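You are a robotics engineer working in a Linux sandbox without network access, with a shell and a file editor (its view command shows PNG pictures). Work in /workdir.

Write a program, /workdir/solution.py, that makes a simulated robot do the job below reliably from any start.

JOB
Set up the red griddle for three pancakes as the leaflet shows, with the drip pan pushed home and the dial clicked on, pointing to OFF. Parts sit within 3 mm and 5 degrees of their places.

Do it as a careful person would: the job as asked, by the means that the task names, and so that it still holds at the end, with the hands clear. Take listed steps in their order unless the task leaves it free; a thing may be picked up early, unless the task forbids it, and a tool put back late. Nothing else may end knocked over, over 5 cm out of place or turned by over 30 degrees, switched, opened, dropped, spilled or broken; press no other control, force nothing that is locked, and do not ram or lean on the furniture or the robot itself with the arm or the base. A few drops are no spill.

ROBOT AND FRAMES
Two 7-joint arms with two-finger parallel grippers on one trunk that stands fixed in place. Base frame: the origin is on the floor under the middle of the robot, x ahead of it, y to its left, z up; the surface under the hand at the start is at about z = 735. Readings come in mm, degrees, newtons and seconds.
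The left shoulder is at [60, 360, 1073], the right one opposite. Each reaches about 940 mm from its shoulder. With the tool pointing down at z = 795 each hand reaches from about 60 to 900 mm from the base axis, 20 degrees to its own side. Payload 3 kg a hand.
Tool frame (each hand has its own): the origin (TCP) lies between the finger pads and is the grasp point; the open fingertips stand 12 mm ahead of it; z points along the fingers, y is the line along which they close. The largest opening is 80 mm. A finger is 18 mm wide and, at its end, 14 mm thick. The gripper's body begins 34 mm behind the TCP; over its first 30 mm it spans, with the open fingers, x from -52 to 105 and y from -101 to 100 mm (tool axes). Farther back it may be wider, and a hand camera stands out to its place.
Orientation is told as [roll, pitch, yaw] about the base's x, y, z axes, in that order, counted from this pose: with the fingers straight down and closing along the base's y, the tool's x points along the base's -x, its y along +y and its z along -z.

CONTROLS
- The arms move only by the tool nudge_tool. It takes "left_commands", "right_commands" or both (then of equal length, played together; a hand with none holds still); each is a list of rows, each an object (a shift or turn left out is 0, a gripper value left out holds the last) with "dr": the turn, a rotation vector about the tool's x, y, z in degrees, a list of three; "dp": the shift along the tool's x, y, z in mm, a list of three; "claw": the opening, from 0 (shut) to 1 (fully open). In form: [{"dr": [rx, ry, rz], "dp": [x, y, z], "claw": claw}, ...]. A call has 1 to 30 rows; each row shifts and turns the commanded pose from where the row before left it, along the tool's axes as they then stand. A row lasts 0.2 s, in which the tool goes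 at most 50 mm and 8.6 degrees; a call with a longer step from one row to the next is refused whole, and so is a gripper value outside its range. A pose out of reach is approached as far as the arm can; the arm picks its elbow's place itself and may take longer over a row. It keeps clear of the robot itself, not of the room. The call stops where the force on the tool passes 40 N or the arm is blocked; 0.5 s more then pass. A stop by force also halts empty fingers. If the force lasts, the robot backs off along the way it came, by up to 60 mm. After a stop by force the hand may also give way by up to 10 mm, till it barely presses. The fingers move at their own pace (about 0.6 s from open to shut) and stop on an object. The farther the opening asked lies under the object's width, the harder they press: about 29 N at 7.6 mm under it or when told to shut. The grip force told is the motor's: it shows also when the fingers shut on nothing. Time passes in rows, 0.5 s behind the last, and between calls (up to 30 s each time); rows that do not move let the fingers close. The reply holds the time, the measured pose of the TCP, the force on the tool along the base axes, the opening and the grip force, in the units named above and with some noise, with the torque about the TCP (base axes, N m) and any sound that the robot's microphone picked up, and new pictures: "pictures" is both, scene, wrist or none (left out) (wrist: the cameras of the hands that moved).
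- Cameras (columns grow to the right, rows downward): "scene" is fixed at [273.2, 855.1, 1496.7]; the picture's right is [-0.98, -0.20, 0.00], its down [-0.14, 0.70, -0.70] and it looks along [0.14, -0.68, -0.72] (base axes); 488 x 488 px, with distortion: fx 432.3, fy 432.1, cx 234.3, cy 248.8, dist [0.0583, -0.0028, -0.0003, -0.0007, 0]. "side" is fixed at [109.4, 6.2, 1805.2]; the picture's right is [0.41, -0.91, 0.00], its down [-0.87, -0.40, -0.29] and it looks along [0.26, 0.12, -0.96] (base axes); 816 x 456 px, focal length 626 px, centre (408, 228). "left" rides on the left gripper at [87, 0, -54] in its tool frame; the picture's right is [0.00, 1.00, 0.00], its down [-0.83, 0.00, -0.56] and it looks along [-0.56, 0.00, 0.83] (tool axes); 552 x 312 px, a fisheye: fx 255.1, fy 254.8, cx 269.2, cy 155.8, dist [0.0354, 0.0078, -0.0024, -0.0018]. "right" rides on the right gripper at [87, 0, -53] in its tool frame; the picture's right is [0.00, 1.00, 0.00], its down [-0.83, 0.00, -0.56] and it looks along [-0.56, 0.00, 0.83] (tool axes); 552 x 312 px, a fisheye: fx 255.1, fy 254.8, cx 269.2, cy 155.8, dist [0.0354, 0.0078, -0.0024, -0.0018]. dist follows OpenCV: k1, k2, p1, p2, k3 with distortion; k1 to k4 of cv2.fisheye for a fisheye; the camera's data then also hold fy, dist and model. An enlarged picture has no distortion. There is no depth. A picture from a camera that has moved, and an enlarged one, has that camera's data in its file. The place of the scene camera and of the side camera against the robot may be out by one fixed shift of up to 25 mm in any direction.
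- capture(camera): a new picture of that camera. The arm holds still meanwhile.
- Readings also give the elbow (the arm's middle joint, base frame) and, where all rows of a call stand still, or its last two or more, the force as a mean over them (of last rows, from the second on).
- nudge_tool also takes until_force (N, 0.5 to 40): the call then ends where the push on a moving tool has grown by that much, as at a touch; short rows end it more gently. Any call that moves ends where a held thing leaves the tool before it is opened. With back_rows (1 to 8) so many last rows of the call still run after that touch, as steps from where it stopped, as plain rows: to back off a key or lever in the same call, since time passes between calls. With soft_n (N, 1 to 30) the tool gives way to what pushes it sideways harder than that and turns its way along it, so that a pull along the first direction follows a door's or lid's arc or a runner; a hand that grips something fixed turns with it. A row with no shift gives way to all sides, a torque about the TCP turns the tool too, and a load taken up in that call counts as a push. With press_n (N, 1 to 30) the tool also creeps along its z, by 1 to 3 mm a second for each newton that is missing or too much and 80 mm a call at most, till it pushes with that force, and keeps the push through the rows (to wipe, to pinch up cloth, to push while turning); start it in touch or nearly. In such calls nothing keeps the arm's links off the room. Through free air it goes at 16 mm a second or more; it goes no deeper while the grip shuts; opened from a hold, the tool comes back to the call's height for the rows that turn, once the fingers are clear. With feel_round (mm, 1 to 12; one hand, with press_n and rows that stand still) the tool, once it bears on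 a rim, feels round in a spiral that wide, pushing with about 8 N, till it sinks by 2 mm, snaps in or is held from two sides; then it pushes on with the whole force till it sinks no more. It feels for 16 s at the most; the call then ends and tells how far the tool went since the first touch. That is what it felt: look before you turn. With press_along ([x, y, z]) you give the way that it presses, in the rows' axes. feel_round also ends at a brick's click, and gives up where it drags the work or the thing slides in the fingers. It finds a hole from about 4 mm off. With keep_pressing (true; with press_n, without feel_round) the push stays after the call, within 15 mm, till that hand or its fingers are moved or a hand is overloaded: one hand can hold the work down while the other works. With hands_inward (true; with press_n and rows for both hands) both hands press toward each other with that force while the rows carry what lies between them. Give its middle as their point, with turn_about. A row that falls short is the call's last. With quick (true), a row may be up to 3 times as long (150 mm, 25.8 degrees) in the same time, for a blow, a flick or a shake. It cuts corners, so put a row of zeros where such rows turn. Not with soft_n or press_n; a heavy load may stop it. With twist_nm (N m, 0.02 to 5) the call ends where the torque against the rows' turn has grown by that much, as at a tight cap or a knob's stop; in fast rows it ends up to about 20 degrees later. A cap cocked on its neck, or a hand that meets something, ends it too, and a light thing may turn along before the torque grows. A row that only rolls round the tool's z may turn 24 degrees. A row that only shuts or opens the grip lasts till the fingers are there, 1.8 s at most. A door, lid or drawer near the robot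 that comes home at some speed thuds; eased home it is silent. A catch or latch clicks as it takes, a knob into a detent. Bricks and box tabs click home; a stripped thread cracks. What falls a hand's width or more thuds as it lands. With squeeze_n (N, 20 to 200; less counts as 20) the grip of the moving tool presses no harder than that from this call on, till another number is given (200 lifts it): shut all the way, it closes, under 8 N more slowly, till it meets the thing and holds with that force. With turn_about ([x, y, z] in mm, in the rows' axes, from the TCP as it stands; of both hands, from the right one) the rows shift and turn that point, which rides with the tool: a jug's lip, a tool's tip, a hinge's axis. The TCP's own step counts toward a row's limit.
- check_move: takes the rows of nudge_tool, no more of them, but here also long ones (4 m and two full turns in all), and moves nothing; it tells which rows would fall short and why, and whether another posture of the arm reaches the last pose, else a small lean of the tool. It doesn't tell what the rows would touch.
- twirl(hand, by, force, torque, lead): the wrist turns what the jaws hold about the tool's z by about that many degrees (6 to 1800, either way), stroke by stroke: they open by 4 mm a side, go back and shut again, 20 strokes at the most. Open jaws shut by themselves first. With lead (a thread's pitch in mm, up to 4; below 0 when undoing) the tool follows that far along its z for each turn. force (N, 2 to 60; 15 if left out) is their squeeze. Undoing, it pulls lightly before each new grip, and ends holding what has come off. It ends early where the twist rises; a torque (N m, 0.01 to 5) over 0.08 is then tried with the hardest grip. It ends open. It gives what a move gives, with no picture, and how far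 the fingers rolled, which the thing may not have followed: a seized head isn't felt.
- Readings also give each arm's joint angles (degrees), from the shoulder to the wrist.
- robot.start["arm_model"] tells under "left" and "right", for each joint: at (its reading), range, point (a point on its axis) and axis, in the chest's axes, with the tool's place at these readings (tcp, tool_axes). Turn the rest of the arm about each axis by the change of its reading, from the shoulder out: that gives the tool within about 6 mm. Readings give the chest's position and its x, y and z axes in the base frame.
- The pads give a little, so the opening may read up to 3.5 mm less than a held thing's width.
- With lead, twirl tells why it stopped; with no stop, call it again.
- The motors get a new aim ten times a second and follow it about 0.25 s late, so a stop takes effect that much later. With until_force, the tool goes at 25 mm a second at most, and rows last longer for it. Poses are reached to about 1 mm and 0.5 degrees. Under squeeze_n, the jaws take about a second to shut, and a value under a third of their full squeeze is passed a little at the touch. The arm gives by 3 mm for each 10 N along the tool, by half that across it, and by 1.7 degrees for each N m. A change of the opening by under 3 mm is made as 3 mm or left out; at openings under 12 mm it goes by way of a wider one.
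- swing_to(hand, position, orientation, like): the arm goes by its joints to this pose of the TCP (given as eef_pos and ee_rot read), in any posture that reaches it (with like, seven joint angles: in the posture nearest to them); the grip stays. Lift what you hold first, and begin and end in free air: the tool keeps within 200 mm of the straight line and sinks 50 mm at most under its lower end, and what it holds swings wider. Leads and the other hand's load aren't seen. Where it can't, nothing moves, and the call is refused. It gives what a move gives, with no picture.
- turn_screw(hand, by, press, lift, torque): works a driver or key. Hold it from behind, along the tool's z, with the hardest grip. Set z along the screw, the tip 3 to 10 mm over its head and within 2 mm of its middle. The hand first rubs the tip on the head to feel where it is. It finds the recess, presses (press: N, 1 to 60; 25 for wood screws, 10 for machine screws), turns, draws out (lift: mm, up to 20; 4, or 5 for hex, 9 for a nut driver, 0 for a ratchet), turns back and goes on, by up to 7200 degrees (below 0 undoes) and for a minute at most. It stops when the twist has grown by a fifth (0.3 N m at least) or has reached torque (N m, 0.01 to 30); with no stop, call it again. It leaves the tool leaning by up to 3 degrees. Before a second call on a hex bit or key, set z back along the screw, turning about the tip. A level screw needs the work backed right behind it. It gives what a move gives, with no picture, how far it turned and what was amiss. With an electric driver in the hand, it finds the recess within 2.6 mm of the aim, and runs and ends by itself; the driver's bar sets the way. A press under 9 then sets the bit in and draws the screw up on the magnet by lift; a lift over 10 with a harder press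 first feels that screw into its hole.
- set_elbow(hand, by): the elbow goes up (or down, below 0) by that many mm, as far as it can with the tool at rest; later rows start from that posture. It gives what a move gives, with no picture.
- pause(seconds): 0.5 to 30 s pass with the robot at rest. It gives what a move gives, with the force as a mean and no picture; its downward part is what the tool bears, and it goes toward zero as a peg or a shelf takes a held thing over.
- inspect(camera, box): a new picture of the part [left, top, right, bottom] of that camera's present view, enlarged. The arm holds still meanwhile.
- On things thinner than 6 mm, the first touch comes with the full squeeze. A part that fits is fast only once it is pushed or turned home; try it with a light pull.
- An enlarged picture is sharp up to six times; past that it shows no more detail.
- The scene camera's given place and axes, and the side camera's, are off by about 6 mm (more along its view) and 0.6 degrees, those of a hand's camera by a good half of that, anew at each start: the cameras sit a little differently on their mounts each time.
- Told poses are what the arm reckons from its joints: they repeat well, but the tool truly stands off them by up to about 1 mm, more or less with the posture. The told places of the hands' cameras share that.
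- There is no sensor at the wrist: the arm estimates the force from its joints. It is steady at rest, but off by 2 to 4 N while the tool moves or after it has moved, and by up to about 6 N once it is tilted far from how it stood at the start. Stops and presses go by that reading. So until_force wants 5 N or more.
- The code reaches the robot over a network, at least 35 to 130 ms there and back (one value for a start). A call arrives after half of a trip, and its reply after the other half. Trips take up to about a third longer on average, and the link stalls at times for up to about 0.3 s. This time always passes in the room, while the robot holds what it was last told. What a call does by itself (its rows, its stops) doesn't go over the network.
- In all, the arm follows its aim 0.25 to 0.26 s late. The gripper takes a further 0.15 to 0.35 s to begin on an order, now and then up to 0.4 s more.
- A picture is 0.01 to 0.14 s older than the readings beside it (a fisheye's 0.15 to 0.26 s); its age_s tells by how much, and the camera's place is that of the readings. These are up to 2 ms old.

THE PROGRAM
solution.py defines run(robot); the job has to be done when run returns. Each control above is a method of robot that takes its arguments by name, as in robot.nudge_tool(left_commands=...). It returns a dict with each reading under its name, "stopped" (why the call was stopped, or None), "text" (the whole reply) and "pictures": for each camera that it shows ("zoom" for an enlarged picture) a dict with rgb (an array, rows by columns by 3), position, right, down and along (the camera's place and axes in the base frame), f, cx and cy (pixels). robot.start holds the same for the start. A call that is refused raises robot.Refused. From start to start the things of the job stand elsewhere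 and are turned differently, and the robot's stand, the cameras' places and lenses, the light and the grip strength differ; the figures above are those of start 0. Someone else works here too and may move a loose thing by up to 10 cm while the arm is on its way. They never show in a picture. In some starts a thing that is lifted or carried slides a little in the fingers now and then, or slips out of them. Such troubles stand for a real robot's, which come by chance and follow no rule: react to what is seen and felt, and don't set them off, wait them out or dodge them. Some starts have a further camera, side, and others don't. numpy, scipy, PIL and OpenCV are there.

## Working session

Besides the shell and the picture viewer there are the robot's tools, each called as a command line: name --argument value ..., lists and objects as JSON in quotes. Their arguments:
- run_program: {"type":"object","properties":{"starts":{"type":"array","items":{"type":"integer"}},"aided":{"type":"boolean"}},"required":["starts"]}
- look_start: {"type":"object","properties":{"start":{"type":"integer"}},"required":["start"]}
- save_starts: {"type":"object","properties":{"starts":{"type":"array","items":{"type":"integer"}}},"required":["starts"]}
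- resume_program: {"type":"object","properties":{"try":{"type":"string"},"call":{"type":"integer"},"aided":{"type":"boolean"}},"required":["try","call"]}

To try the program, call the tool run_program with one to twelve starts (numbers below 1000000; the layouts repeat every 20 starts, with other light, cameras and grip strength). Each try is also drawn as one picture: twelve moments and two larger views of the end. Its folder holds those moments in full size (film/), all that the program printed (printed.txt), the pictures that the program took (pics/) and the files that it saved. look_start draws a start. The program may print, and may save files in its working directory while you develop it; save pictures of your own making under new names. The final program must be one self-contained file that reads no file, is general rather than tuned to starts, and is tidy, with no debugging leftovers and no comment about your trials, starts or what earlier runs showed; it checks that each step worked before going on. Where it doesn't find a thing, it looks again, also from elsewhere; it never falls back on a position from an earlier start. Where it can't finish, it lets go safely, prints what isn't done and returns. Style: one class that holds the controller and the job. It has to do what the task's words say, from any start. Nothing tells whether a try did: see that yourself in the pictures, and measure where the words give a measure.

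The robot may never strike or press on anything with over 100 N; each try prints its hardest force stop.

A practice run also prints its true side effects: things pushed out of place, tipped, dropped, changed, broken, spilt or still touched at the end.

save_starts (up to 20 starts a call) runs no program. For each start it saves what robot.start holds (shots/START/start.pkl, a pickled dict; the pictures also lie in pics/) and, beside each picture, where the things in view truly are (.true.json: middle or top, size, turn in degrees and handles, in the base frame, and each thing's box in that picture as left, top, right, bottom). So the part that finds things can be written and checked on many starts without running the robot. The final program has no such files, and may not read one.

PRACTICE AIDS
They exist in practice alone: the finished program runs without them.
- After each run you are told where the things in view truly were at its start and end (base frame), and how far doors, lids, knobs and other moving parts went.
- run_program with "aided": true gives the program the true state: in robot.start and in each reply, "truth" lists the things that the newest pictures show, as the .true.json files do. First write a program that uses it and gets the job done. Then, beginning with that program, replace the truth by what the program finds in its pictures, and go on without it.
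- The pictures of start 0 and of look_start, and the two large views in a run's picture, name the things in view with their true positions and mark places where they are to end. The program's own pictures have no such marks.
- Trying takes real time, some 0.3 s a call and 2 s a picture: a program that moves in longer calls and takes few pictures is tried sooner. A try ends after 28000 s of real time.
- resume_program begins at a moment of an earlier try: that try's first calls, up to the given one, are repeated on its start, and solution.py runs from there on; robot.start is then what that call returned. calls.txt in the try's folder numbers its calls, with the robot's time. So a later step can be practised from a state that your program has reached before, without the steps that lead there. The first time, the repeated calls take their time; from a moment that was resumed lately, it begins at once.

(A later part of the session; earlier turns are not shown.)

View /tmp/m0.png

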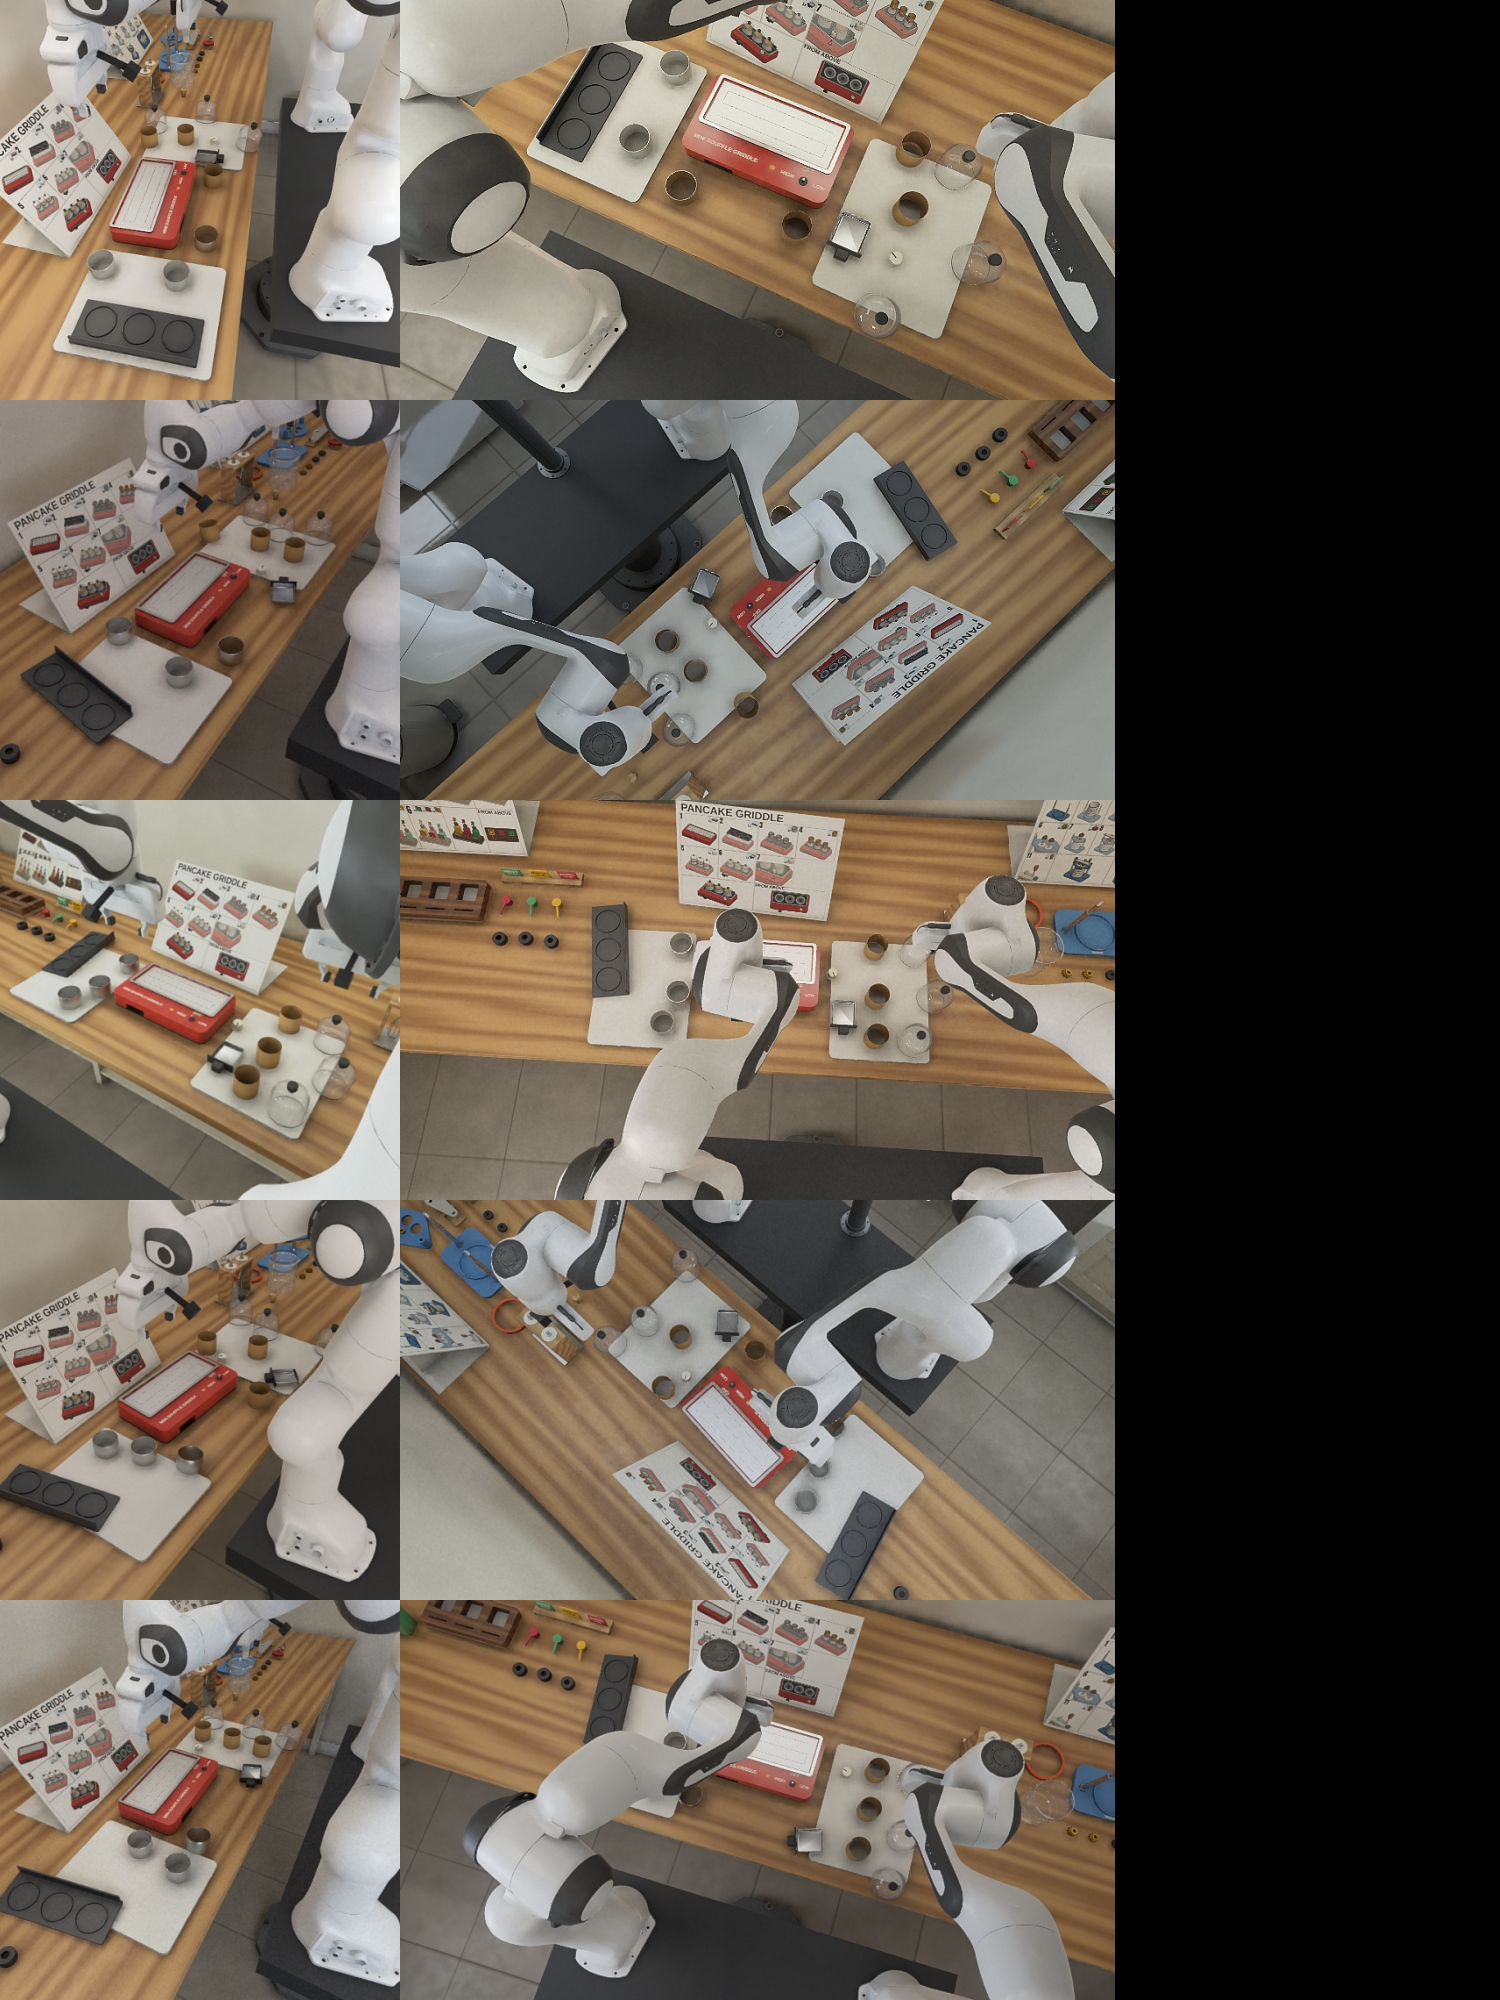

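```bash
cd /workdir; cat > /tmp/a2.py <<'E'
import pickle,json,glob
import numpy as np
for i in range(20):
    s=pickle.load(open(f'shots/{i}/start.pkl','rb'))
    th={}
    for f in glob.glob(f'shots/{i}/pics/*.true.json'):
        for t in json.load(open(f))['things']:
            th[(t['name'],tuple(t['centre']))]=t
    o=[]
    for k in sorted(th):
        t=th[k]
        if t['name'] in('beater whisk','whisk rack','wooden crank knob'): continue
        n={'drip pan':'pan','griddle plate':'PL','heat dial':'dial','pancake ring':'r','paper collar':'c','red griddle':'G','steam cover':'s','white prep board':'B','leaflet':'L'}.get(t['name'],t['name'])
        c=t['centre']
        o.append(f"{n}({c[0]:.0f},{c[1]:.0f}"+(f" y{t['yaw']:.0f}" if n in('pan','PL','G','B','L') else '')+(f" t{t['tilt']}" if t['tilt'] else '')+')')
    print(i,' '.join(o))
E
python3 /tmp/a2.py
```

```text
0 pan(388,-47 y-90) PL(445,555 y0) dial(388,-143) L(755,185 y-94) r(344,291) r(393,418) r(575,421) c(362,53) c(486,-133) c(605,-96) G(506,177 y-89) s(268,-147 t11) s(440,-288 t10) s(607,-190) B(445,-143 y-90)
1 pan(369,70 y24 t5) PL(603,634 y169) dial(457,24) L(827,271 y-94) r(375,349) r(436,475) r(633,438) c(413,-93) c(520,-91) c(672,-55 t14) G(551,225 y-90) s(393,-222) s(495,-179) s(602,-222) B(495,-93 y-90)
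2 pan(488,3 y-90) PL(645,647 y-171) dial(610,34) r(440,475) r(525,442) r(662,448) c(437,-79) c(545,-82) c(685,-79) G(594,228 y-91) s(433,-179) s(556,-237 t10) s(683,-188) B(545,-93 y-90)
3 pan(329,-62 y130) PL(545,598 y12) dial(515,-47) r(353,352 t12) r(459,392) r(550,425) c(336,52) c(445,-132) c(582,-66) G(518,165 y-95) s(278,-274 t7) s(478,-241) s(589,-273 t9)
4 pan(375,-38 y-163 t7) PL(599,583 y-172 t6) dial(584,-94) L(824,191 y-89) r(401,285 t8) r(404,386) r(523,365) c(390,-174) c(498,-175) c(606,-170) G(562,135 y-90) s(324,-269 t11) s(456,-277) s(612,-269) B(498,-186 y-89)
5 pan(401,51 y2 t9) PL(438,656 y21) dial(478,23) r(398,367) r(403,477) r(600,475) c(388,-74) c(476,-96) c(620,-92) G(556,232 y-91) s(382,-174) s(487,-197) s(608,-186)
6 pan(331,-15 y-160) PL(502,569 y178) dial(410,-32) L(743,243 y-88) r(325,354 t13) r(448,427) r(562,390) c(358,-130) c(472,-134) c(606,-96) G(491,170 y-88) s(316,-278 t9) s(449,-222) s(587,-203)
7 pan(388,53 y-90) PL(489,676 y0) dial(321,151) r(332,475) r(448,557) r(591,550) c(337,-29) c(445,-32) c(553,-29) G(504,282 y-95) s(333,-129) s(445,-129) s(568,-189 t9)
8 pan(325,109 y-34) PL(445,655 y-94) dial(442,-8) L(776,165 y-104) r(341,389 t9) r(467,441) r(579,517) c(321,-57) c(529,18) c(553,-79) G(508,224 y-90) s(333,-179) s(439,-162) s(557,-179) B(445,-93 y-90)
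9 pan(325,51 y-157) PL(430,583 y-3) dial(404,-49) r(364,297) r(467,454) r(550,425) c(363,-119) c(443,-130) c(620,-124 t14) G(529,163 y-90) s(314,-234) s(441,-227) s(570,-239)
10 pan(432,-83 y-180) PL(553,555 y-164) dial(621,-91) L(850,255 y-92) r(423,321) r(545,371) r(648,340) c(532,-101) c(551,-176) c(697,-157) G(587,123 y-95) s(398,-308 t9) s(551,-273) s(653,-330 t11)
11 pan(388,-47 y-90) PL(489,595 y-167) dial(525,-24) r(352,369) r(445,421) r(555,440) c(337,-129) c(495,-154) c(592,-58) G(500,175 y-90) s(305,-234) s(432,-263) s(600,-190)
12 pan(388,-47 y-90) PL(505,585 y178) dial(521,-90) L(769,263 y-83) r(323,297) r(443,419) r(577,441) c(362,54) c(445,-132) c(588,-49) G(513,169 y-89) s(270,-165 t12) s(449,-269) s(572,-282 t11)
13 pan(430,-140 y-87) PL(472,510 y-97) dial(556,-138) r(428,238 t9) r(545,321) r(663,405) c(465,-246) c(580,-214) c(694,-181) G(611,81 y-83) s(433,-329) s(545,-329) s(657,-329)
14 pan(396,-44 y-92) PL(537,577 y-15) dial(523,-47) L(763,85 y-81) r(333,395) r(429,415) r(543,431) c(343,-124) c(451,-130) c(559,-130) G(507,173 y-87) s(303,-281 t8) s(448,-227) s(560,-230)
15 pan(438,3 y-90) PL(495,605 y0) dial(561,-73) r(373,440) r(494,491) r(600,475) c(410,110) c(418,-86) c(655,-37) G(568,234 y-85) s(395,-232 t12) s(495,-179) s(659,-195 t10) B(495,-93 y-90)
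16 pan(374,25 y-172 t5) PL(458,589 y8) dial(585,-15) r(399,335 t9) r(439,458) r(625,403) c(409,-138) c(495,-132) c(636,-145) G(551,175 y-90) s(383,-229) s(495,-229) s(607,-229)
17 pan(388,-97 y-90) PL(445,505 y0) dial(349,-4) L(763,68 y-96) r(353,262) r(361,403) r(584,385) c(337,-179) c(449,-207) c(567,-102) G(515,119 y-85) s(314,-329 t11) s(436,-335 t11) s(600,-301 t10)
18 pan(375,-77 y66) PL(502,506 y2) dial(558,-75) L(829,168 y-96) r(370,243) r(430,383) r(628,355) c(387,-179) c(495,-182) c(639,-141) G(581,126 y-91) s(331,-295 t10) s(495,-279) s(652,-247) B(495,-193 y-90)
19 pan(327,78 y25 t5) PL(413,664 y25) dial(497,17) L(740,154 y-89) r(330,483) r(426,470) r(546,461) c(335,-76) c(418,-37) c(590,-76) G(513,222 y-91) s(329,-176) s(461,-151) s(597,-220 t8) B(442,-92 y-91)
```

```bash
mkdir -p /workdir/dev; cd /workdir; cat > dev/base.py <<'E'
import numpy as np, cv2, pickle
from scipy.spatial.transform import Rotation as Rot
R0=np.diag([-1.,1.,-1.])
def ori(roll=0,pitch=0,yaw=0): return Rot.from_euler('xyz',[roll,pitch,yaw],degrees=True).as_matrix()@R0
class B:
    def __init__(s,robot):
        s.r=robot; s.last=robot.start; s.n=0
    def pose(s,h): return np.array(s.last[h+'_eef_pos'],float), ori(*s.last[h+'_ee_rot'])
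    def rows(s,h,p,R,step=45,rstep=8):
        p0,Rr=s.pose(h); rv=Rot.from_matrix(Rr.T@R).as_rotvec(degrees=True)
        n=max(1,int(np.ceil(max(np.linalg.norm(p-p0)/step,np.linalg.norm(rv)/rstep))))
        out=[]
        for i in range(n):
            Ri=Rr@Rot.from_rotvec(rv*i/n,degrees=True).as_matrix()
            out.append({'dp':list(map(float,Ri.T@(p-p0)/n)),'dr':list(map(float,rv/n))})
        return out
    def go(s,h,p,R,claw=None,step=45,**k):
        p=np.array(p,float)
        rows=s.rows(h,p,R,step)
        if claw is not None: rows[0]['claw']=claw
        for i in range(0,len(rows),30):
            s.last=s.r.nudge_tool(**{h+'_commands':rows[i:i+30]},**k)
        q,Q=s.pose(h)
        print(h,'go',p,'err',np.round(q-p,1),np.round(Rot.from_matrix(Q@R.T).as_rotvec(degrees=True),1),s.last['stopped'],s.last[h+'_contact_force'],s.last[h+'_joint angles'])
    def save(s,name,pic):
        cv2.imwrite(name+'.png',pic['rgb'][...,::-1]); pickle.dump(pic,open(name+'.pkl','wb'))
    def cap(s,c,name):
        o=s.r.capture(camera=c); s.save(name,o['pictures'][c]); return o['pictures'][c]
    def zoom(s,c,box,name):
        o=s.r.inspect(camera=c,box=[int(b) for b in box]); p=o['pictures']['zoom']; s.save(name,p); print(name,p['rgb'].shape,{k:v for k,v in p.items() if k!='rgb'}); return p
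E
cat dev/base.py > solution.py; cat >> solution.py <<'E'
def run(robot):
    b=B(robot)
    print(robot.start.get('truth'))
    b.go('left',[520,185,1000],ori(0,-20,0))
    b.cap('left','leaf')
    b.zoom('left',[130,10,410,250],'leafz')
    for i,(x,y) in enumerate([(130,10),(260,10),(130,120),(260,120)]):
        b.zoom('left',[x,y,x+150,y+130],f'leafz{i}')
    b.go('left',[560,177,950],ori(0,25,0))
    b.cap('left','grid')
    b.zoom('left',[130,10,410,250],'gridz')
    b.go('right',[450,-100,900],ori(0,25,0))
    b.cap('right','parts')
    b.zoom('right',[130,10,410,250],'partsz')
E
```

```text
(no output)
```

run_program --starts '[0]' --aided true

```text
start 0: the program ran to its end; ended at 5 s after 13 calls; force stops 0; side effects: none; picture: runs/002_start0/film.png
truly, at the start (base frame, mm): red griddle middle [506.0, 177.0, 765.0], turned -89.0 degrees; griddle plate middle [445.0, 555.0, 758.0], turned 0.0 degrees; pancake ring middle [344.0, 291.0, 755.0], turned -49.0 degrees; paper collar middle [362.0, 53.0, 761.0], turned -3.0 degrees; steam cover middle [268.0, -147.0, 786.0], turned 104.0 degrees; pancake ring middle [393.0, 418.0, 763.0], turned -115.0 degrees; paper collar middle [486.0, -133.0, 769.0], turned 116.0 degrees; steam cover middle [440.0, -288.0, 786.0], turned -164.0 degrees; pancake ring middle [575.0, 421.0, 763.0], turned -90.0 degrees; paper collar middle [605.0, -96.0, 769.0], turned -15.0 degrees; steam cover middle [607.0, -190.0, 788.0], turned 174.0 degrees; drip pan middle [388.0, -47.0, 754.0], turned -90.0 degrees; heat dial middle [388.0, -143.0, 752.0], turned -29.0 degrees; leaflet middle [755.0, 185.0, 868.0], turned -94.0 degrees; white prep board middle [445.0, -143.0, 739.0], turned -90.0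 degrees; beater whisk middle [685.0, -361.0, 819.0], turned -90.0 degrees
truly, at the end (base frame, mm): red griddle middle [506.0, 177.0, 765.0], turned -89.0 degrees; griddle plate middle [445.0, 555.0, 758.0], turned 0.0 degrees; pancake ring middle [344.0, 291.0, 755.0], turned -49.0 degrees; paper collar middle [362.0, 53.0, 761.0], turned -3.0 degrees; steam cover middle [268.0, -147.0, 786.0], turned 104.0 degrees; pancake ring middle [393.0, 418.0, 763.0], turned -115.0 degrees; paper collar middle [486.0, -133.0, 769.0], turned 116.0 degrees; steam cover middle [440.0, -288.0, 786.0], turned -164.0 degrees; pancake ring middle [575.0, 421.0, 763.0], turned -90.0 degrees; paper collar middle [605.0, -96.0, 769.0], turned -15.0 degrees; steam cover middle [607.0, -190.0, 788.0], turned 174.0 degrees; drip pan middle [388.0, -47.0, 754.0], turned -90.0 degrees; heat dial middle [388.0, -143.0, 752.0], turned -29.0 degrees; white prep board middle [445.0, -143.0, 739.0], turned -90.0 degrees; leaflet middle [755.0, 185.0, 868.0], turned -94.0 degrees; beater whisk middle [685.0, -361.0, 819.0], turned -90.0 degrees
, 'foot_top_z': [735.0, 1000.0]}, {'name': 'white prep board', 'centre': [445.0, -143.0, 739.0], 'size': [260.0, 330.0, 8.0], 'yaw': -90.0, 'tilt': 0, 'foot_top_z': [735.0, 743.0]}, {'name': 'beater whisk', 'centre': [685.0, -361.0, 819.0], 'size': [40.0, 40.0, 140.0], 'yaw': -90.0, 'tilt': 0, 'foot_top_z': [749.0, 889.0]}]
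left go [ 520.  185. 1000.] err [-0.3  0.2 -0.6] [ 0.  -0.1  0. ] None [0.6, 2.2, -1.0] [9.8, -10.4, 11.6, 148.2, -12.9, 23.8, 32.6]
leafz (552, 552, 3) {'position': array([ 419.5,  186.2, 1020.7]), 'right': array([1.6e-03, 1.0e+00, 4.0e-04]), 'down': array([ 0.5843, -0.0013,  0.8116]), 'along': array([ 0.8116, -0.0012, -0.5843]), 'f': 407.2, 'cx': 273.9, 'cy': 333.1, 'age_s': 0.215}
leafz0 (552, 552, 3) {'position': array([ 419.6,  186.2, 1020.8]), 'right': array([2.2e-03, 1.0e+00, 5.0e-04]), 'down': array([ 0.585 , -0.0017,  0.8111]), 'along': array([ 0.8111, -0.0016, -0.585 ]), 'f': 766.8, 'cx': 515.9, 'cy': 570.1, 'age_s': 0.229}
leafz1 (552, 552, 3) {'position': array([ 419.6,  186.2, 1020.8]), 'right': array([2.3e-03, 1.0e+00, 5.0e-04]), 'down': array([ 0.5854, -0.0017,  0.8108]), 'along': array([ 0.8108, -0.0017, -0.5854]), 'f': 764.2, 'cx': 30.4, 'cy': 569.9, 'age_s': 0.199}
leafz2 (552, 552, 3) {'position': array([ 419.7,  186.5, 1021. ]), 'right': array([2.4e-03, 1.0e+00, 5.0e-04]), 'down': array([ 0.5855, -0.0018,  0.8107]), 'along': array([ 0.8107, -0.0017, -0.5855]), 'f': 821.3, 'cx': 515.4, 'cy': 164.9, 'age_s': 0.212}
leafz3 (552, 552, 3) {'position': array([ 419.7,  186.5, 1021. ]), 'right': array([2.5e-03, 1.0e+00, 5.0e-04]), 'down': array([ 0.5856, -0.0018,  0.8106]), 'along': array([ 0.8106, -0.0018, -0.5856]), 'f': 818.9, 'cx': 30.6, 'cy': 164.8, 'age_s': 0.216}
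left go [560. 177. 950.] err [ 0.3 -0.1  0.7] [-0.2  0.4  0.2] None [0.8, 1.0, 0.8] [10.0, 19.5, 8.1, 108.4, 5.4, 76.4, 15.9]
gridz (552, 552, 3) {'position': array([ 505.4,  177.9, 1036.6]), 'right': array([-0.0019,  1.    , -0.003 ]), 'down': array([0.988 , 0.0023, 0.1544]), 'along': array([ 0.1544, -0.0027, -0.988 ]), 'f': 407.2, 'cx': 273.9, 'cy': 333.1, 'age_s': 0.199}
right go [ 450. -100.  900.] err [ 0.1  0.1 -0.1] [-0.2 -0.   0.1] None [0.3, 1.5, 0.4] [14.8, 13.7, 15.1, 126.6, 9.6, 62.5, 24.0]
partsz (552, 552, 3) {'position': array([394. , -99.4, 985. ]), 'right': array([-1.0e-04,  1.0e+00, -2.2e-03]), 'down': array([9.870e-01, 5.000e-04, 1.606e-01]), 'along': array([ 0.1606, -0.0022, -0.987 ]), 'f': 407.2, 'cx': 273.9, 'cy': 333.1, 'age_s': 0.165}
```

```bash
cd /workdir; ls runs/002_start0 runs/002_start0/*/ | head -80; cat runs/002_start0/calls.txt | head -20; cd runs/002_start0; python3 -c "
import cv2,numpy as np
a=[cv2.imread(f'leafz{i}.png') for i in range(4)]
m=np.vstack([np.hstack(a[:2]),np.hstack(a[2:])])[::-1,::-1]
cv2.imwrite('/tmp/l.png',m)
cv2.imwrite('/tmp/g.png',np.hstack([cv2.imread('gridz.png'),cv2.imread('partsz.png'),cv2.imread('leafz.png')])[::-1,::-1])
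"
```

```text
runs/002_start0:
calls.txt
film
film.png
grid.pkl
grid.png
gridz.pkl
gridz.png
leaf.pkl
leaf.png
leafz.pkl
leafz.png
leafz0.pkl
leafz0.png
leafz1.pkl
leafz1.png
leafz2.pkl
leafz2.png
leafz3.pkl
leafz3.png
parts.pkl
parts.png
partsz.pkl
partsz.png
pics
printed.txt
solution.py

runs/002_start0/film/:
00_0s.png
01_0s.png
02_0s.png
03_5s.png
04_5s.png
05_5s.png
06_5s.png
07_5s.png
08_5s.png
09_5s.png
10_5s.png
11_5s.png

runs/002_start0/pics/:
000_left.json
000_left.png
000_right.json
000_right.png
000_scene.json
000_scene.png
000_side.json
000_side.png
002_left.json
002_left.png
003_zoom.json
003_zoom.png
004_zoom.json
004_zoom.png
005_zoom.json
005_zoom.png
006_zoom.json
006_zoom.png
007_zoom.json
007_zoom.png
009_left.json
009_left.png
010_zoom.json
010_zoom.png
013_right.json
013_right.png
014_zoom.json
014_zoom.png
1 1.4 s nudge_tool
2 1.4 s capture
3 1.5 s inspect
4 1.6 s inspect
5 1.6 s inspect
6 1.7 s inspect
7 1.8 s inspect
8 3.5 s nudge_tool
9 3.6 s capture
10 3.6 s inspect
11 5.2 s nudge_tool
12 5.3 s capture
13 5.3 s inspect
```

View /tmp/l.png

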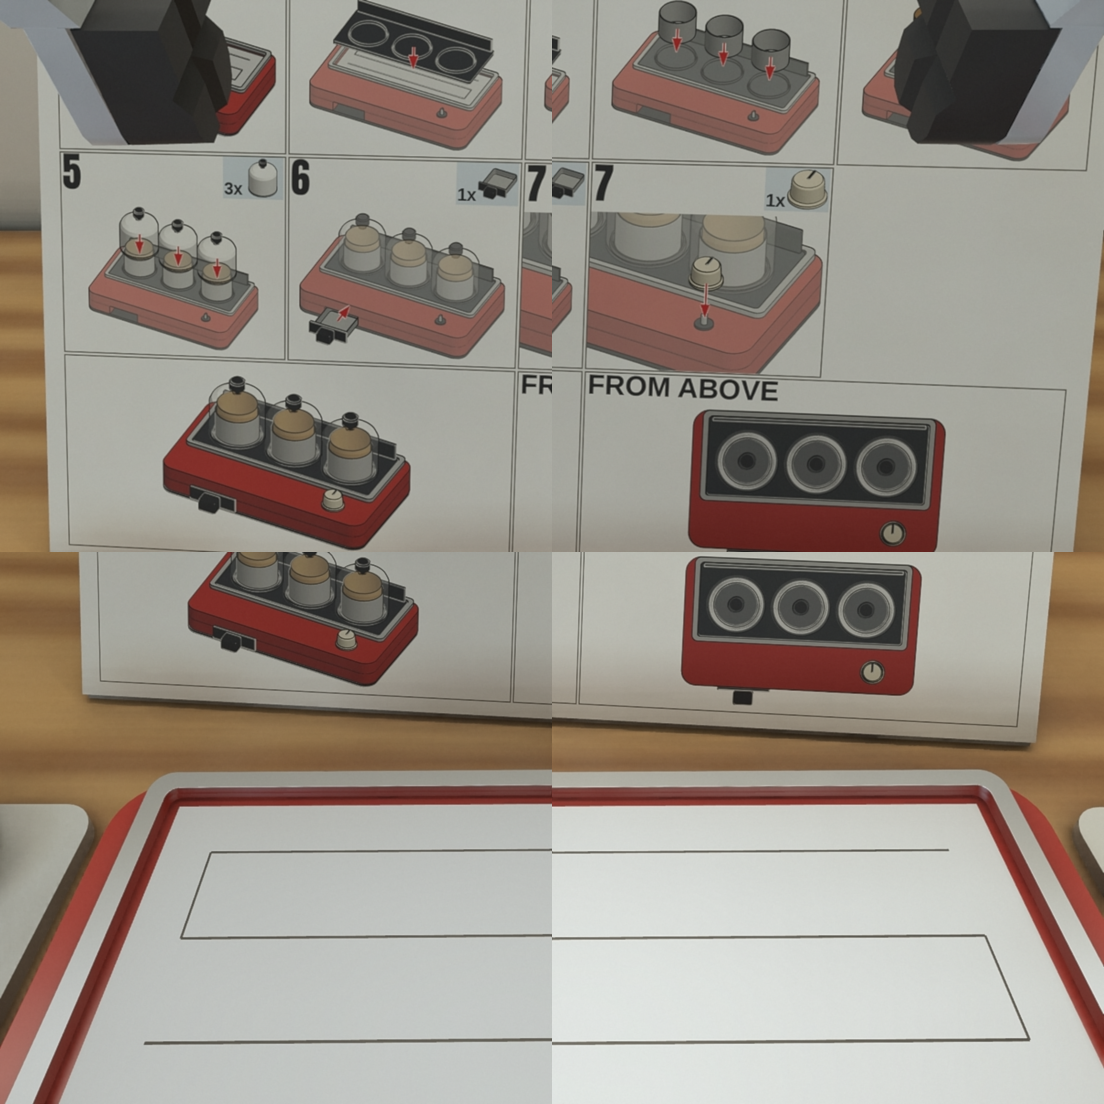

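View /tmp/g.png

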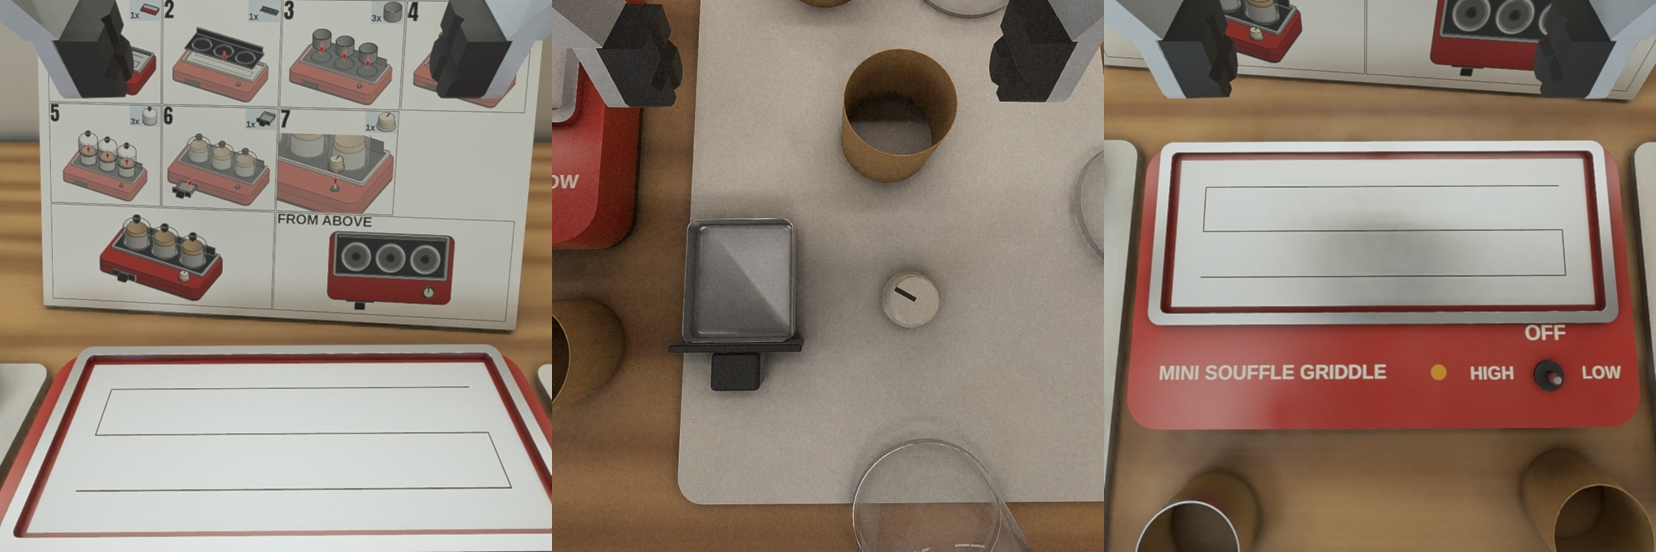

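View /workdir/runs/002_start0/film.png

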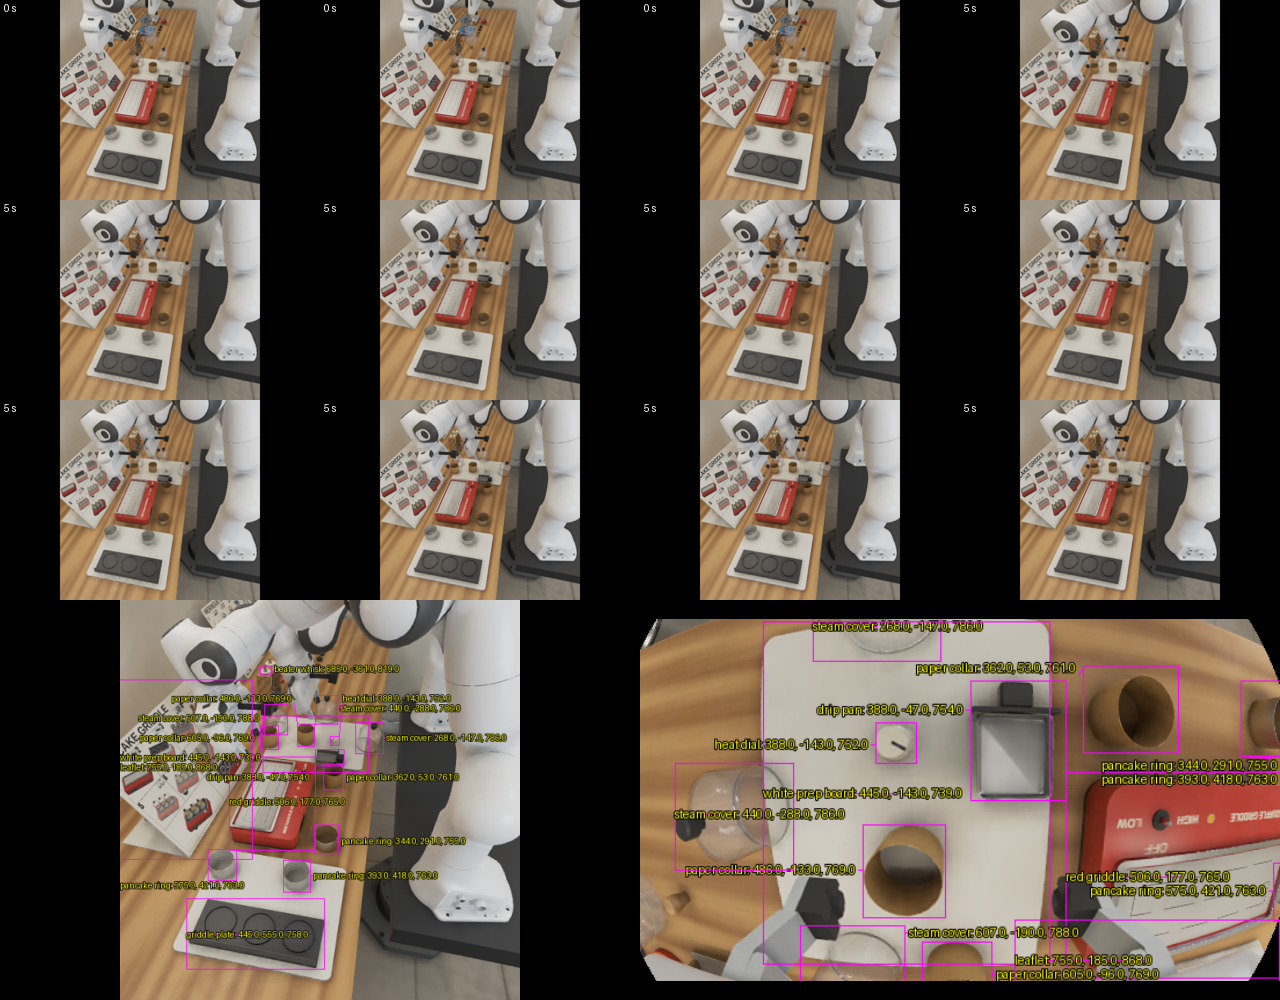

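```bash
cd /workdir; cat >> dev/base.py <<'E'
CAMP=np.array([87.,0,-54]); 
def proj(pic,P):
    P=np.atleast_2d(P).astype(float); M=np.array([pic['right'],pic['down'],pic['along']]); q=(P-pic['position'])@M.T
    fy=pic.get('fy',pic['f'])
    if pic.get('model')=='fisheye':
        r=np.hypot(q[:,0],q[:,1])+1e-9; th=np.arctan2(r,q[:,2]); k=pic['dist']; d=th*(1+k[0]*th**2+k[1]*th**4+k[2]*th**6+k[3]*th**8)
        x,y=q[:,0]/r*d,q[:,1]/r*d
    else:
        x,y=q[:,0]/q[:,2],q[:,1]/q[:,2]
        if pic.get('model')=='radial':
            k=pic['dist']; r2=x*x+y*y; g=1+k[0]*r2+k[1]*r2*r2+k[4]*r2**3
            x,y=x*g+2*k[2]*x*y+k[3]*(r2+2*x*x),y*g+k[2]*(r2+2*y*y)+2*k[3]*x*y
    return np.c_[pic['f']*x+pic['cx'],fy*y+pic['cy']]
def _campic(s,h):
    p0,R_0=np.array(s.r.start[h+'_eef_pos']),ori(*s.r.start[h+'_ee_rot']); c=s.r.start['pictures'][h]
    p,R=s.pose(h); T=R@R_0.T
    return dict(c,position=p+T@(c['position']-p0),right=T@c['right'],down=T@c['down'],along=T@c['along'])
B.campic=_campic
def _still(s,h,n=2):
    s.last=s.r.nudge_tool(**{h+'_commands':[{}]*n})
B.still=_still
def _shot(s,h,target,size,name):
    c=s.campic(h); u=proj(c,target)[0]; r=max(30,size/2/np.linalg.norm(np.array(target)-c['position'])*255)
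    r=min(r,155); u=np.clip(u,[r,r],[551-r,311-r])
    o=s.r.inspect(camera=h,box=[int(u[0]-r),int(u[1]-r),int(u[0]+r),int(u[1]+r)]); p=o['pictures']['zoom']
    p['tool']=s.pose(h); p['hand']=h; p['joints']=s.last[h+'_joint angles']; p['truth']=o.get('truth'); s.save(name,p)
B.shot=_shot
def _look(s,h,target,dist,yaw,pitch,off=0,roll=0):
    "target at `off` degrees from the optical axis toward the tool's z"
    R=ori(roll,pitch,yaw); a=np.radians(34.2-off); d=R@np.array([-np.sin(a),0,np.cos(a)])
    p=np.array(target,float)-d*dist-R@CAMP
    s.go(h,p,R); s.still(h)
B.look=_look
E
cat dev/base.py > solution.py; cat >> solution.py <<'E'
def run(robot):
    b=B(robot)
    b.go('right',[400,-350,1050],ori())
    G=np.array([506,177,785.])
    k=0
    b.go('left',[480,200,1050],ori(0,25,0))
    for yaw,pitch,d in [(0,25,300),(45,20,300),(90,20,300),(45,0,300),(0,0,300),(-45,0,300),(-45,25,300),(0,10,220)]:
        b.look('left',G,d,yaw,pitch,5); b.shot('left',G,330,f'G{k}'); k+=1
    S=np.array([453,72,785.])
    for i,(yaw,pitch,d) in enumerate([(0,25,150),(0,-10,150),(45,0,150),(90,0,150),(-60,0,150)]):
        b.look('left',S,d,yaw,pitch,0); b.shot('left',S,45,f'S{i}')
    b.go('left',[420,260,900],ori(0,0,0))
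    S=np.array([428,262,750.])
    for i,(yaw,pitch,d) in enumerate([(0,-10,190),(30,-20,190),(-30,-20,200)]):
        b.look('left',S,d,yaw,pitch,0); b.shot('left',S,130,f'slot{i}')
    b.go('left',[420,260,900],ori(0,0,0))
    for i,(S,yaw,pitch,d) in enumerate([([575,310,785],20,0,170),([480,310,785],20,10,170),([575,45,785],-20,0,170)]):
        b.look('left',S,d,yaw,pitch,0); b.shot('left',S,80,f'corner{i}')
    b.go('left',[450,500,950],ori(0,0,0))
    P=np.array([445,555,755.])
    for i,(yaw,pitch,d) in enumerate([(90,25,280),(90,0,280),(45,0,280),(0,0,280)]):
        b.look('left',P,d,yaw,pitch,5); b.shot('left',P,300,f'P{i}')
    for i,(S,yaw,pitch,d) in enumerate([([530,555,750],90,0,170),([530,555,750],0,20,190),([320,590,755],0,-15,170)]):
        b.look('left',S,d,yaw,pitch,0); b.shot('left',S,120,f'Pd{i}')
    b.go('left',[450,450,950],ori(0,0,0))
    S=[393,418,763]
    for i,(yaw,pitch,d) in enumerate([(0,25,200),(0,-10,190)]):
        b.look('left',S,d,yaw,pitch,0); b.shot('left',S,90,f'R{i}')
    b.go('left',[450,450,1000],ori(0,0,0))
    for nm,S,sz,vs in [('C',[486,-133,769],90,[(0,25,220),(0,-10,200)]),('K',[607,-190,788],120,[(0,25,220),(0,-15,200)]),('D',[388,-143,752],50,[(0,25,220),(0,-10,200),(60,-10,200)]),('pan',[388,-47,754],130,[(0,25,220),(0,-10,200),(60,-10,200),(90,-10,200)])]:
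        for i,(yaw,pitch,d) in enumerate(vs):
            b.look('right',S,d,yaw,pitch,0); b.shot('right',S,sz,f'{nm}{i}')
        p,R=b.pose('right'); b.go('right',[p[0],p[1],930],ori())
E
```

```text
(no output)
```

run_program --starts '[0]' --aided true

```text
start 0: the program ran to its end; ended at 138 s after 128 calls; force stops 0; side effects: none; picture: runs/003_start0/film.png
truly, at the start (base frame, mm): red griddle middle [506.0, 177.0, 765.0], turned -89.0 degrees; griddle plate middle [445.0, 555.0, 758.0], turned 0.0 degrees; pancake ring middle [344.0, 291.0, 755.0], turned -49.0 degrees; paper collar middle [362.0, 53.0, 761.0], turned -3.0 degrees; steam cover middle [268.0, -147.0, 786.0], turned 104.0 degrees; pancake ring middle [393.0, 418.0, 763.0], turned -115.0 degrees; paper collar middle [486.0, -133.0, 769.0], turned 116.0 degrees; steam cover middle [440.0, -288.0, 786.0], turned -164.0 degrees; pancake ring middle [575.0, 421.0, 763.0], turned -90.0 degrees; paper collar middle [605.0, -96.0, 769.0], turned -15.0 degrees; steam cover middle [607.0, -190.0, 788.0], turned 174.0 degrees; drip pan middle [388.0, -47.0, 754.0], turned -90.0 degrees; heat dial middle [388.0, -143.0, 752.0], turned -29.0 degrees; leaflet middle [755.0, 185.0, 868.0], turned -94.0 degrees; white prep board middle [445.0, -143.0, 739.0], turned -90.0 degrees; beater whisk middle [685.0, -361.0, 819.0], turned -90.0 degrees
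truly, at the end (base frame, mm): red griddle middle [506.0, 177.0, 765.0], turned -89.0 degrees; griddle plate middle [445.0, 555.0, 758.0], turned 0.0 degrees; pancake ring middle [344.0, 291.0, 755.0], turned -49.0 degrees; paper collar middle [362.0, 53.0, 761.0], turned -3.0 degrees; steam cover middle [268.0, -147.0, 786.0], turned 104.0 degrees; pancake ring middle [393.0, 418.0, 763.0], turned -115.0 degrees; paper collar middle [486.0, -133.0, 769.0], turned 116.0 degrees; steam cover middle [440.0, -288.0, 786.0], turned -164.0 degrees; pancake ring middle [575.0, 421.0, 763.0], turned -90.0 degrees; paper collar middle [605.0, -96.0, 769.0], turned -15.0 degrees; steam cover middle [607.0, -190.0, 788.0], turned 174.0 degrees; drip pan middle [388.0, -47.0, 754.0], turned -90.0 degrees; heat dial middle [388.0, -143.0, 752.0], turned -29.0 degrees; white prep board middle [445.0, -143.0, 739.0], turned -90.0 degrees; white prep board middle [445.0, 493.0, 739.0], turned -90.0 degrees; pump collar middle [560.0, 764.0, 744.0], turned -90.0 degrees
18.         861.14078825] err [ 0.4 -0.4  0.2] [-0.  -0.4 -0.3] None [4.2, 1.6, -0.2] [-66.4, -36.2, 77.6, 171.8, 82.8, 33.4, -66.3]
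left go [ 450.  450. 1000.] err [ 0.6  0.2 -0.3] [0.4 0.4 0.1] None [0.6, 1.1, 1.0] [-79.4, -44.8, 64.3, 147.8, 44.4, 64.0, -46.8]
right go [ 506.85353005 -133.          900.46156904] err [ 1.2 -1.1  0.9] [0.2 0.  0. ] None [-0.3, 2.9, -0.9] [13.2, 18.5, 10.7, 118.6, 7.3, 66.3, 19.7]
right go [ 441.62225554 -133.          874.30989432] err [ 0.2  0.5 -0. ] [-0.  -0.3 -0.1] None [0.4, 1.7, -3.0] [20.6, 2.9, 8.7, 153.1, -20.4, 16.0, 48.6]
right go [ 442.  -132.6  930. ] err [-1.   0.   0.1] [-0.1 -0.1 -0. ] None [0.6, 0.7, -0.9] [20.5, -4.3, 10.5, 147.3, 1.1, 36.9, 30.0]
right go [ 627.85353005 -190.          919.46156904] err [ 0.8 -0.2 -2. ] [0.3 0.3 0.1] None [0.1, 2.0, -2.5] [11.3, 32.2, 3.8, 93.3, 4.7, 79.0, 13.1]
right go [ 553.61276419 -190.          889.0413831 ] err [ 0.3 -0.4  1.3] [ 0.   0.1 -0.2] None [1.7, 1.0, -2.7] [20.6, 9.7, -2.5, 142.0, -16.7, 14.8, 34.0]
right go [ 554.  -190.4  930. ] err [-0.8  0.6 -0.4] [-0.3 -0.2  0.5] None [-1.0, 1.4, -0.8] [16.3, 7.3, 2.8, 132.4, -1.1, 40.2, 19.5]
right go [ 408.85353005 -143.          883.46156904] err [-0.1  0.3  0.6] [-0.  -0.1 -0.1] None [0.0, 0.3, -0.6] [19.2, 7.2, 8.5, 138.3, 12.3, 57.4, 19.3]
right go [ 343.62225554 -143.          857.30989432] err [-0.9  0.   0.5] [ 0.2 -0.1 -0.2] None [1.0, 2.2, -2.3] [15.4, -5.7, 20.1, 168.1, -23.0, 9.7, 58.2]
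right go [ 365.81112777 -181.43225407  857.30989432] err [ 0.3 -0.1  0.5] [0.1 0.2 0. ] None [1.2, 0.0, -2.0] [51.5, -5.9, -19.5, 168.9, 19.8, 8.5, -47.4]
right go [ 366.1 -181.4  930. ] err [ 0.3 -0.2 -0.8] [-0.2 -0.3 -0. ] None [0.8, 1.8, -2.5] [26.6, -19.3, 4.1, 163.3, 1.8, 35.8, 29.0]
right go [408.85353005 -47.         885.46156904] err [-1.3  1.2  0.2] [-0.   0.1  0.3] None [-0.3, 2.0, -0.2] [31.1, 14.1, 6.2, 128.2, 15.6, 59.1, 26.5]
right go [343.62225554 -47.         859.30989432] err [0.3 0.8 0.7] [ 0.1 -0.2 -0.4] None [0.8, 0.2, -2.2] [42.2, 3.0, 4.0, 155.1, -27.2, 16.6, 72.3]
right go [365.81112777 -85.43225407 859.30989432] err [-0.4 -0.3  0.3] [ 0.  -0.1  0.4] None [-0.3, 0.8, -1.0] [31.2, 1.3, 12.5, 159.8, 15.5, 9.5, -31.8]
right go [388.         -91.37774446 859.30989432] err [ 0.5 -0.5 -0.1] [ 0.2  0.1 -0.2] None [-1.7, 2.3, -0.9] [26.5, 3.3, 13.7, 154.8, 24.9, 16.8, -73.2]
right go [388.5 -91.6 930. ] err [-0.4  0.5  0. ] [-0.5  0.  -0.2] None [-0.4, 1.9, -1.4] [22.8, -7.5, 17.1, 150.6, 3.1, 36.9, 37.4]
```

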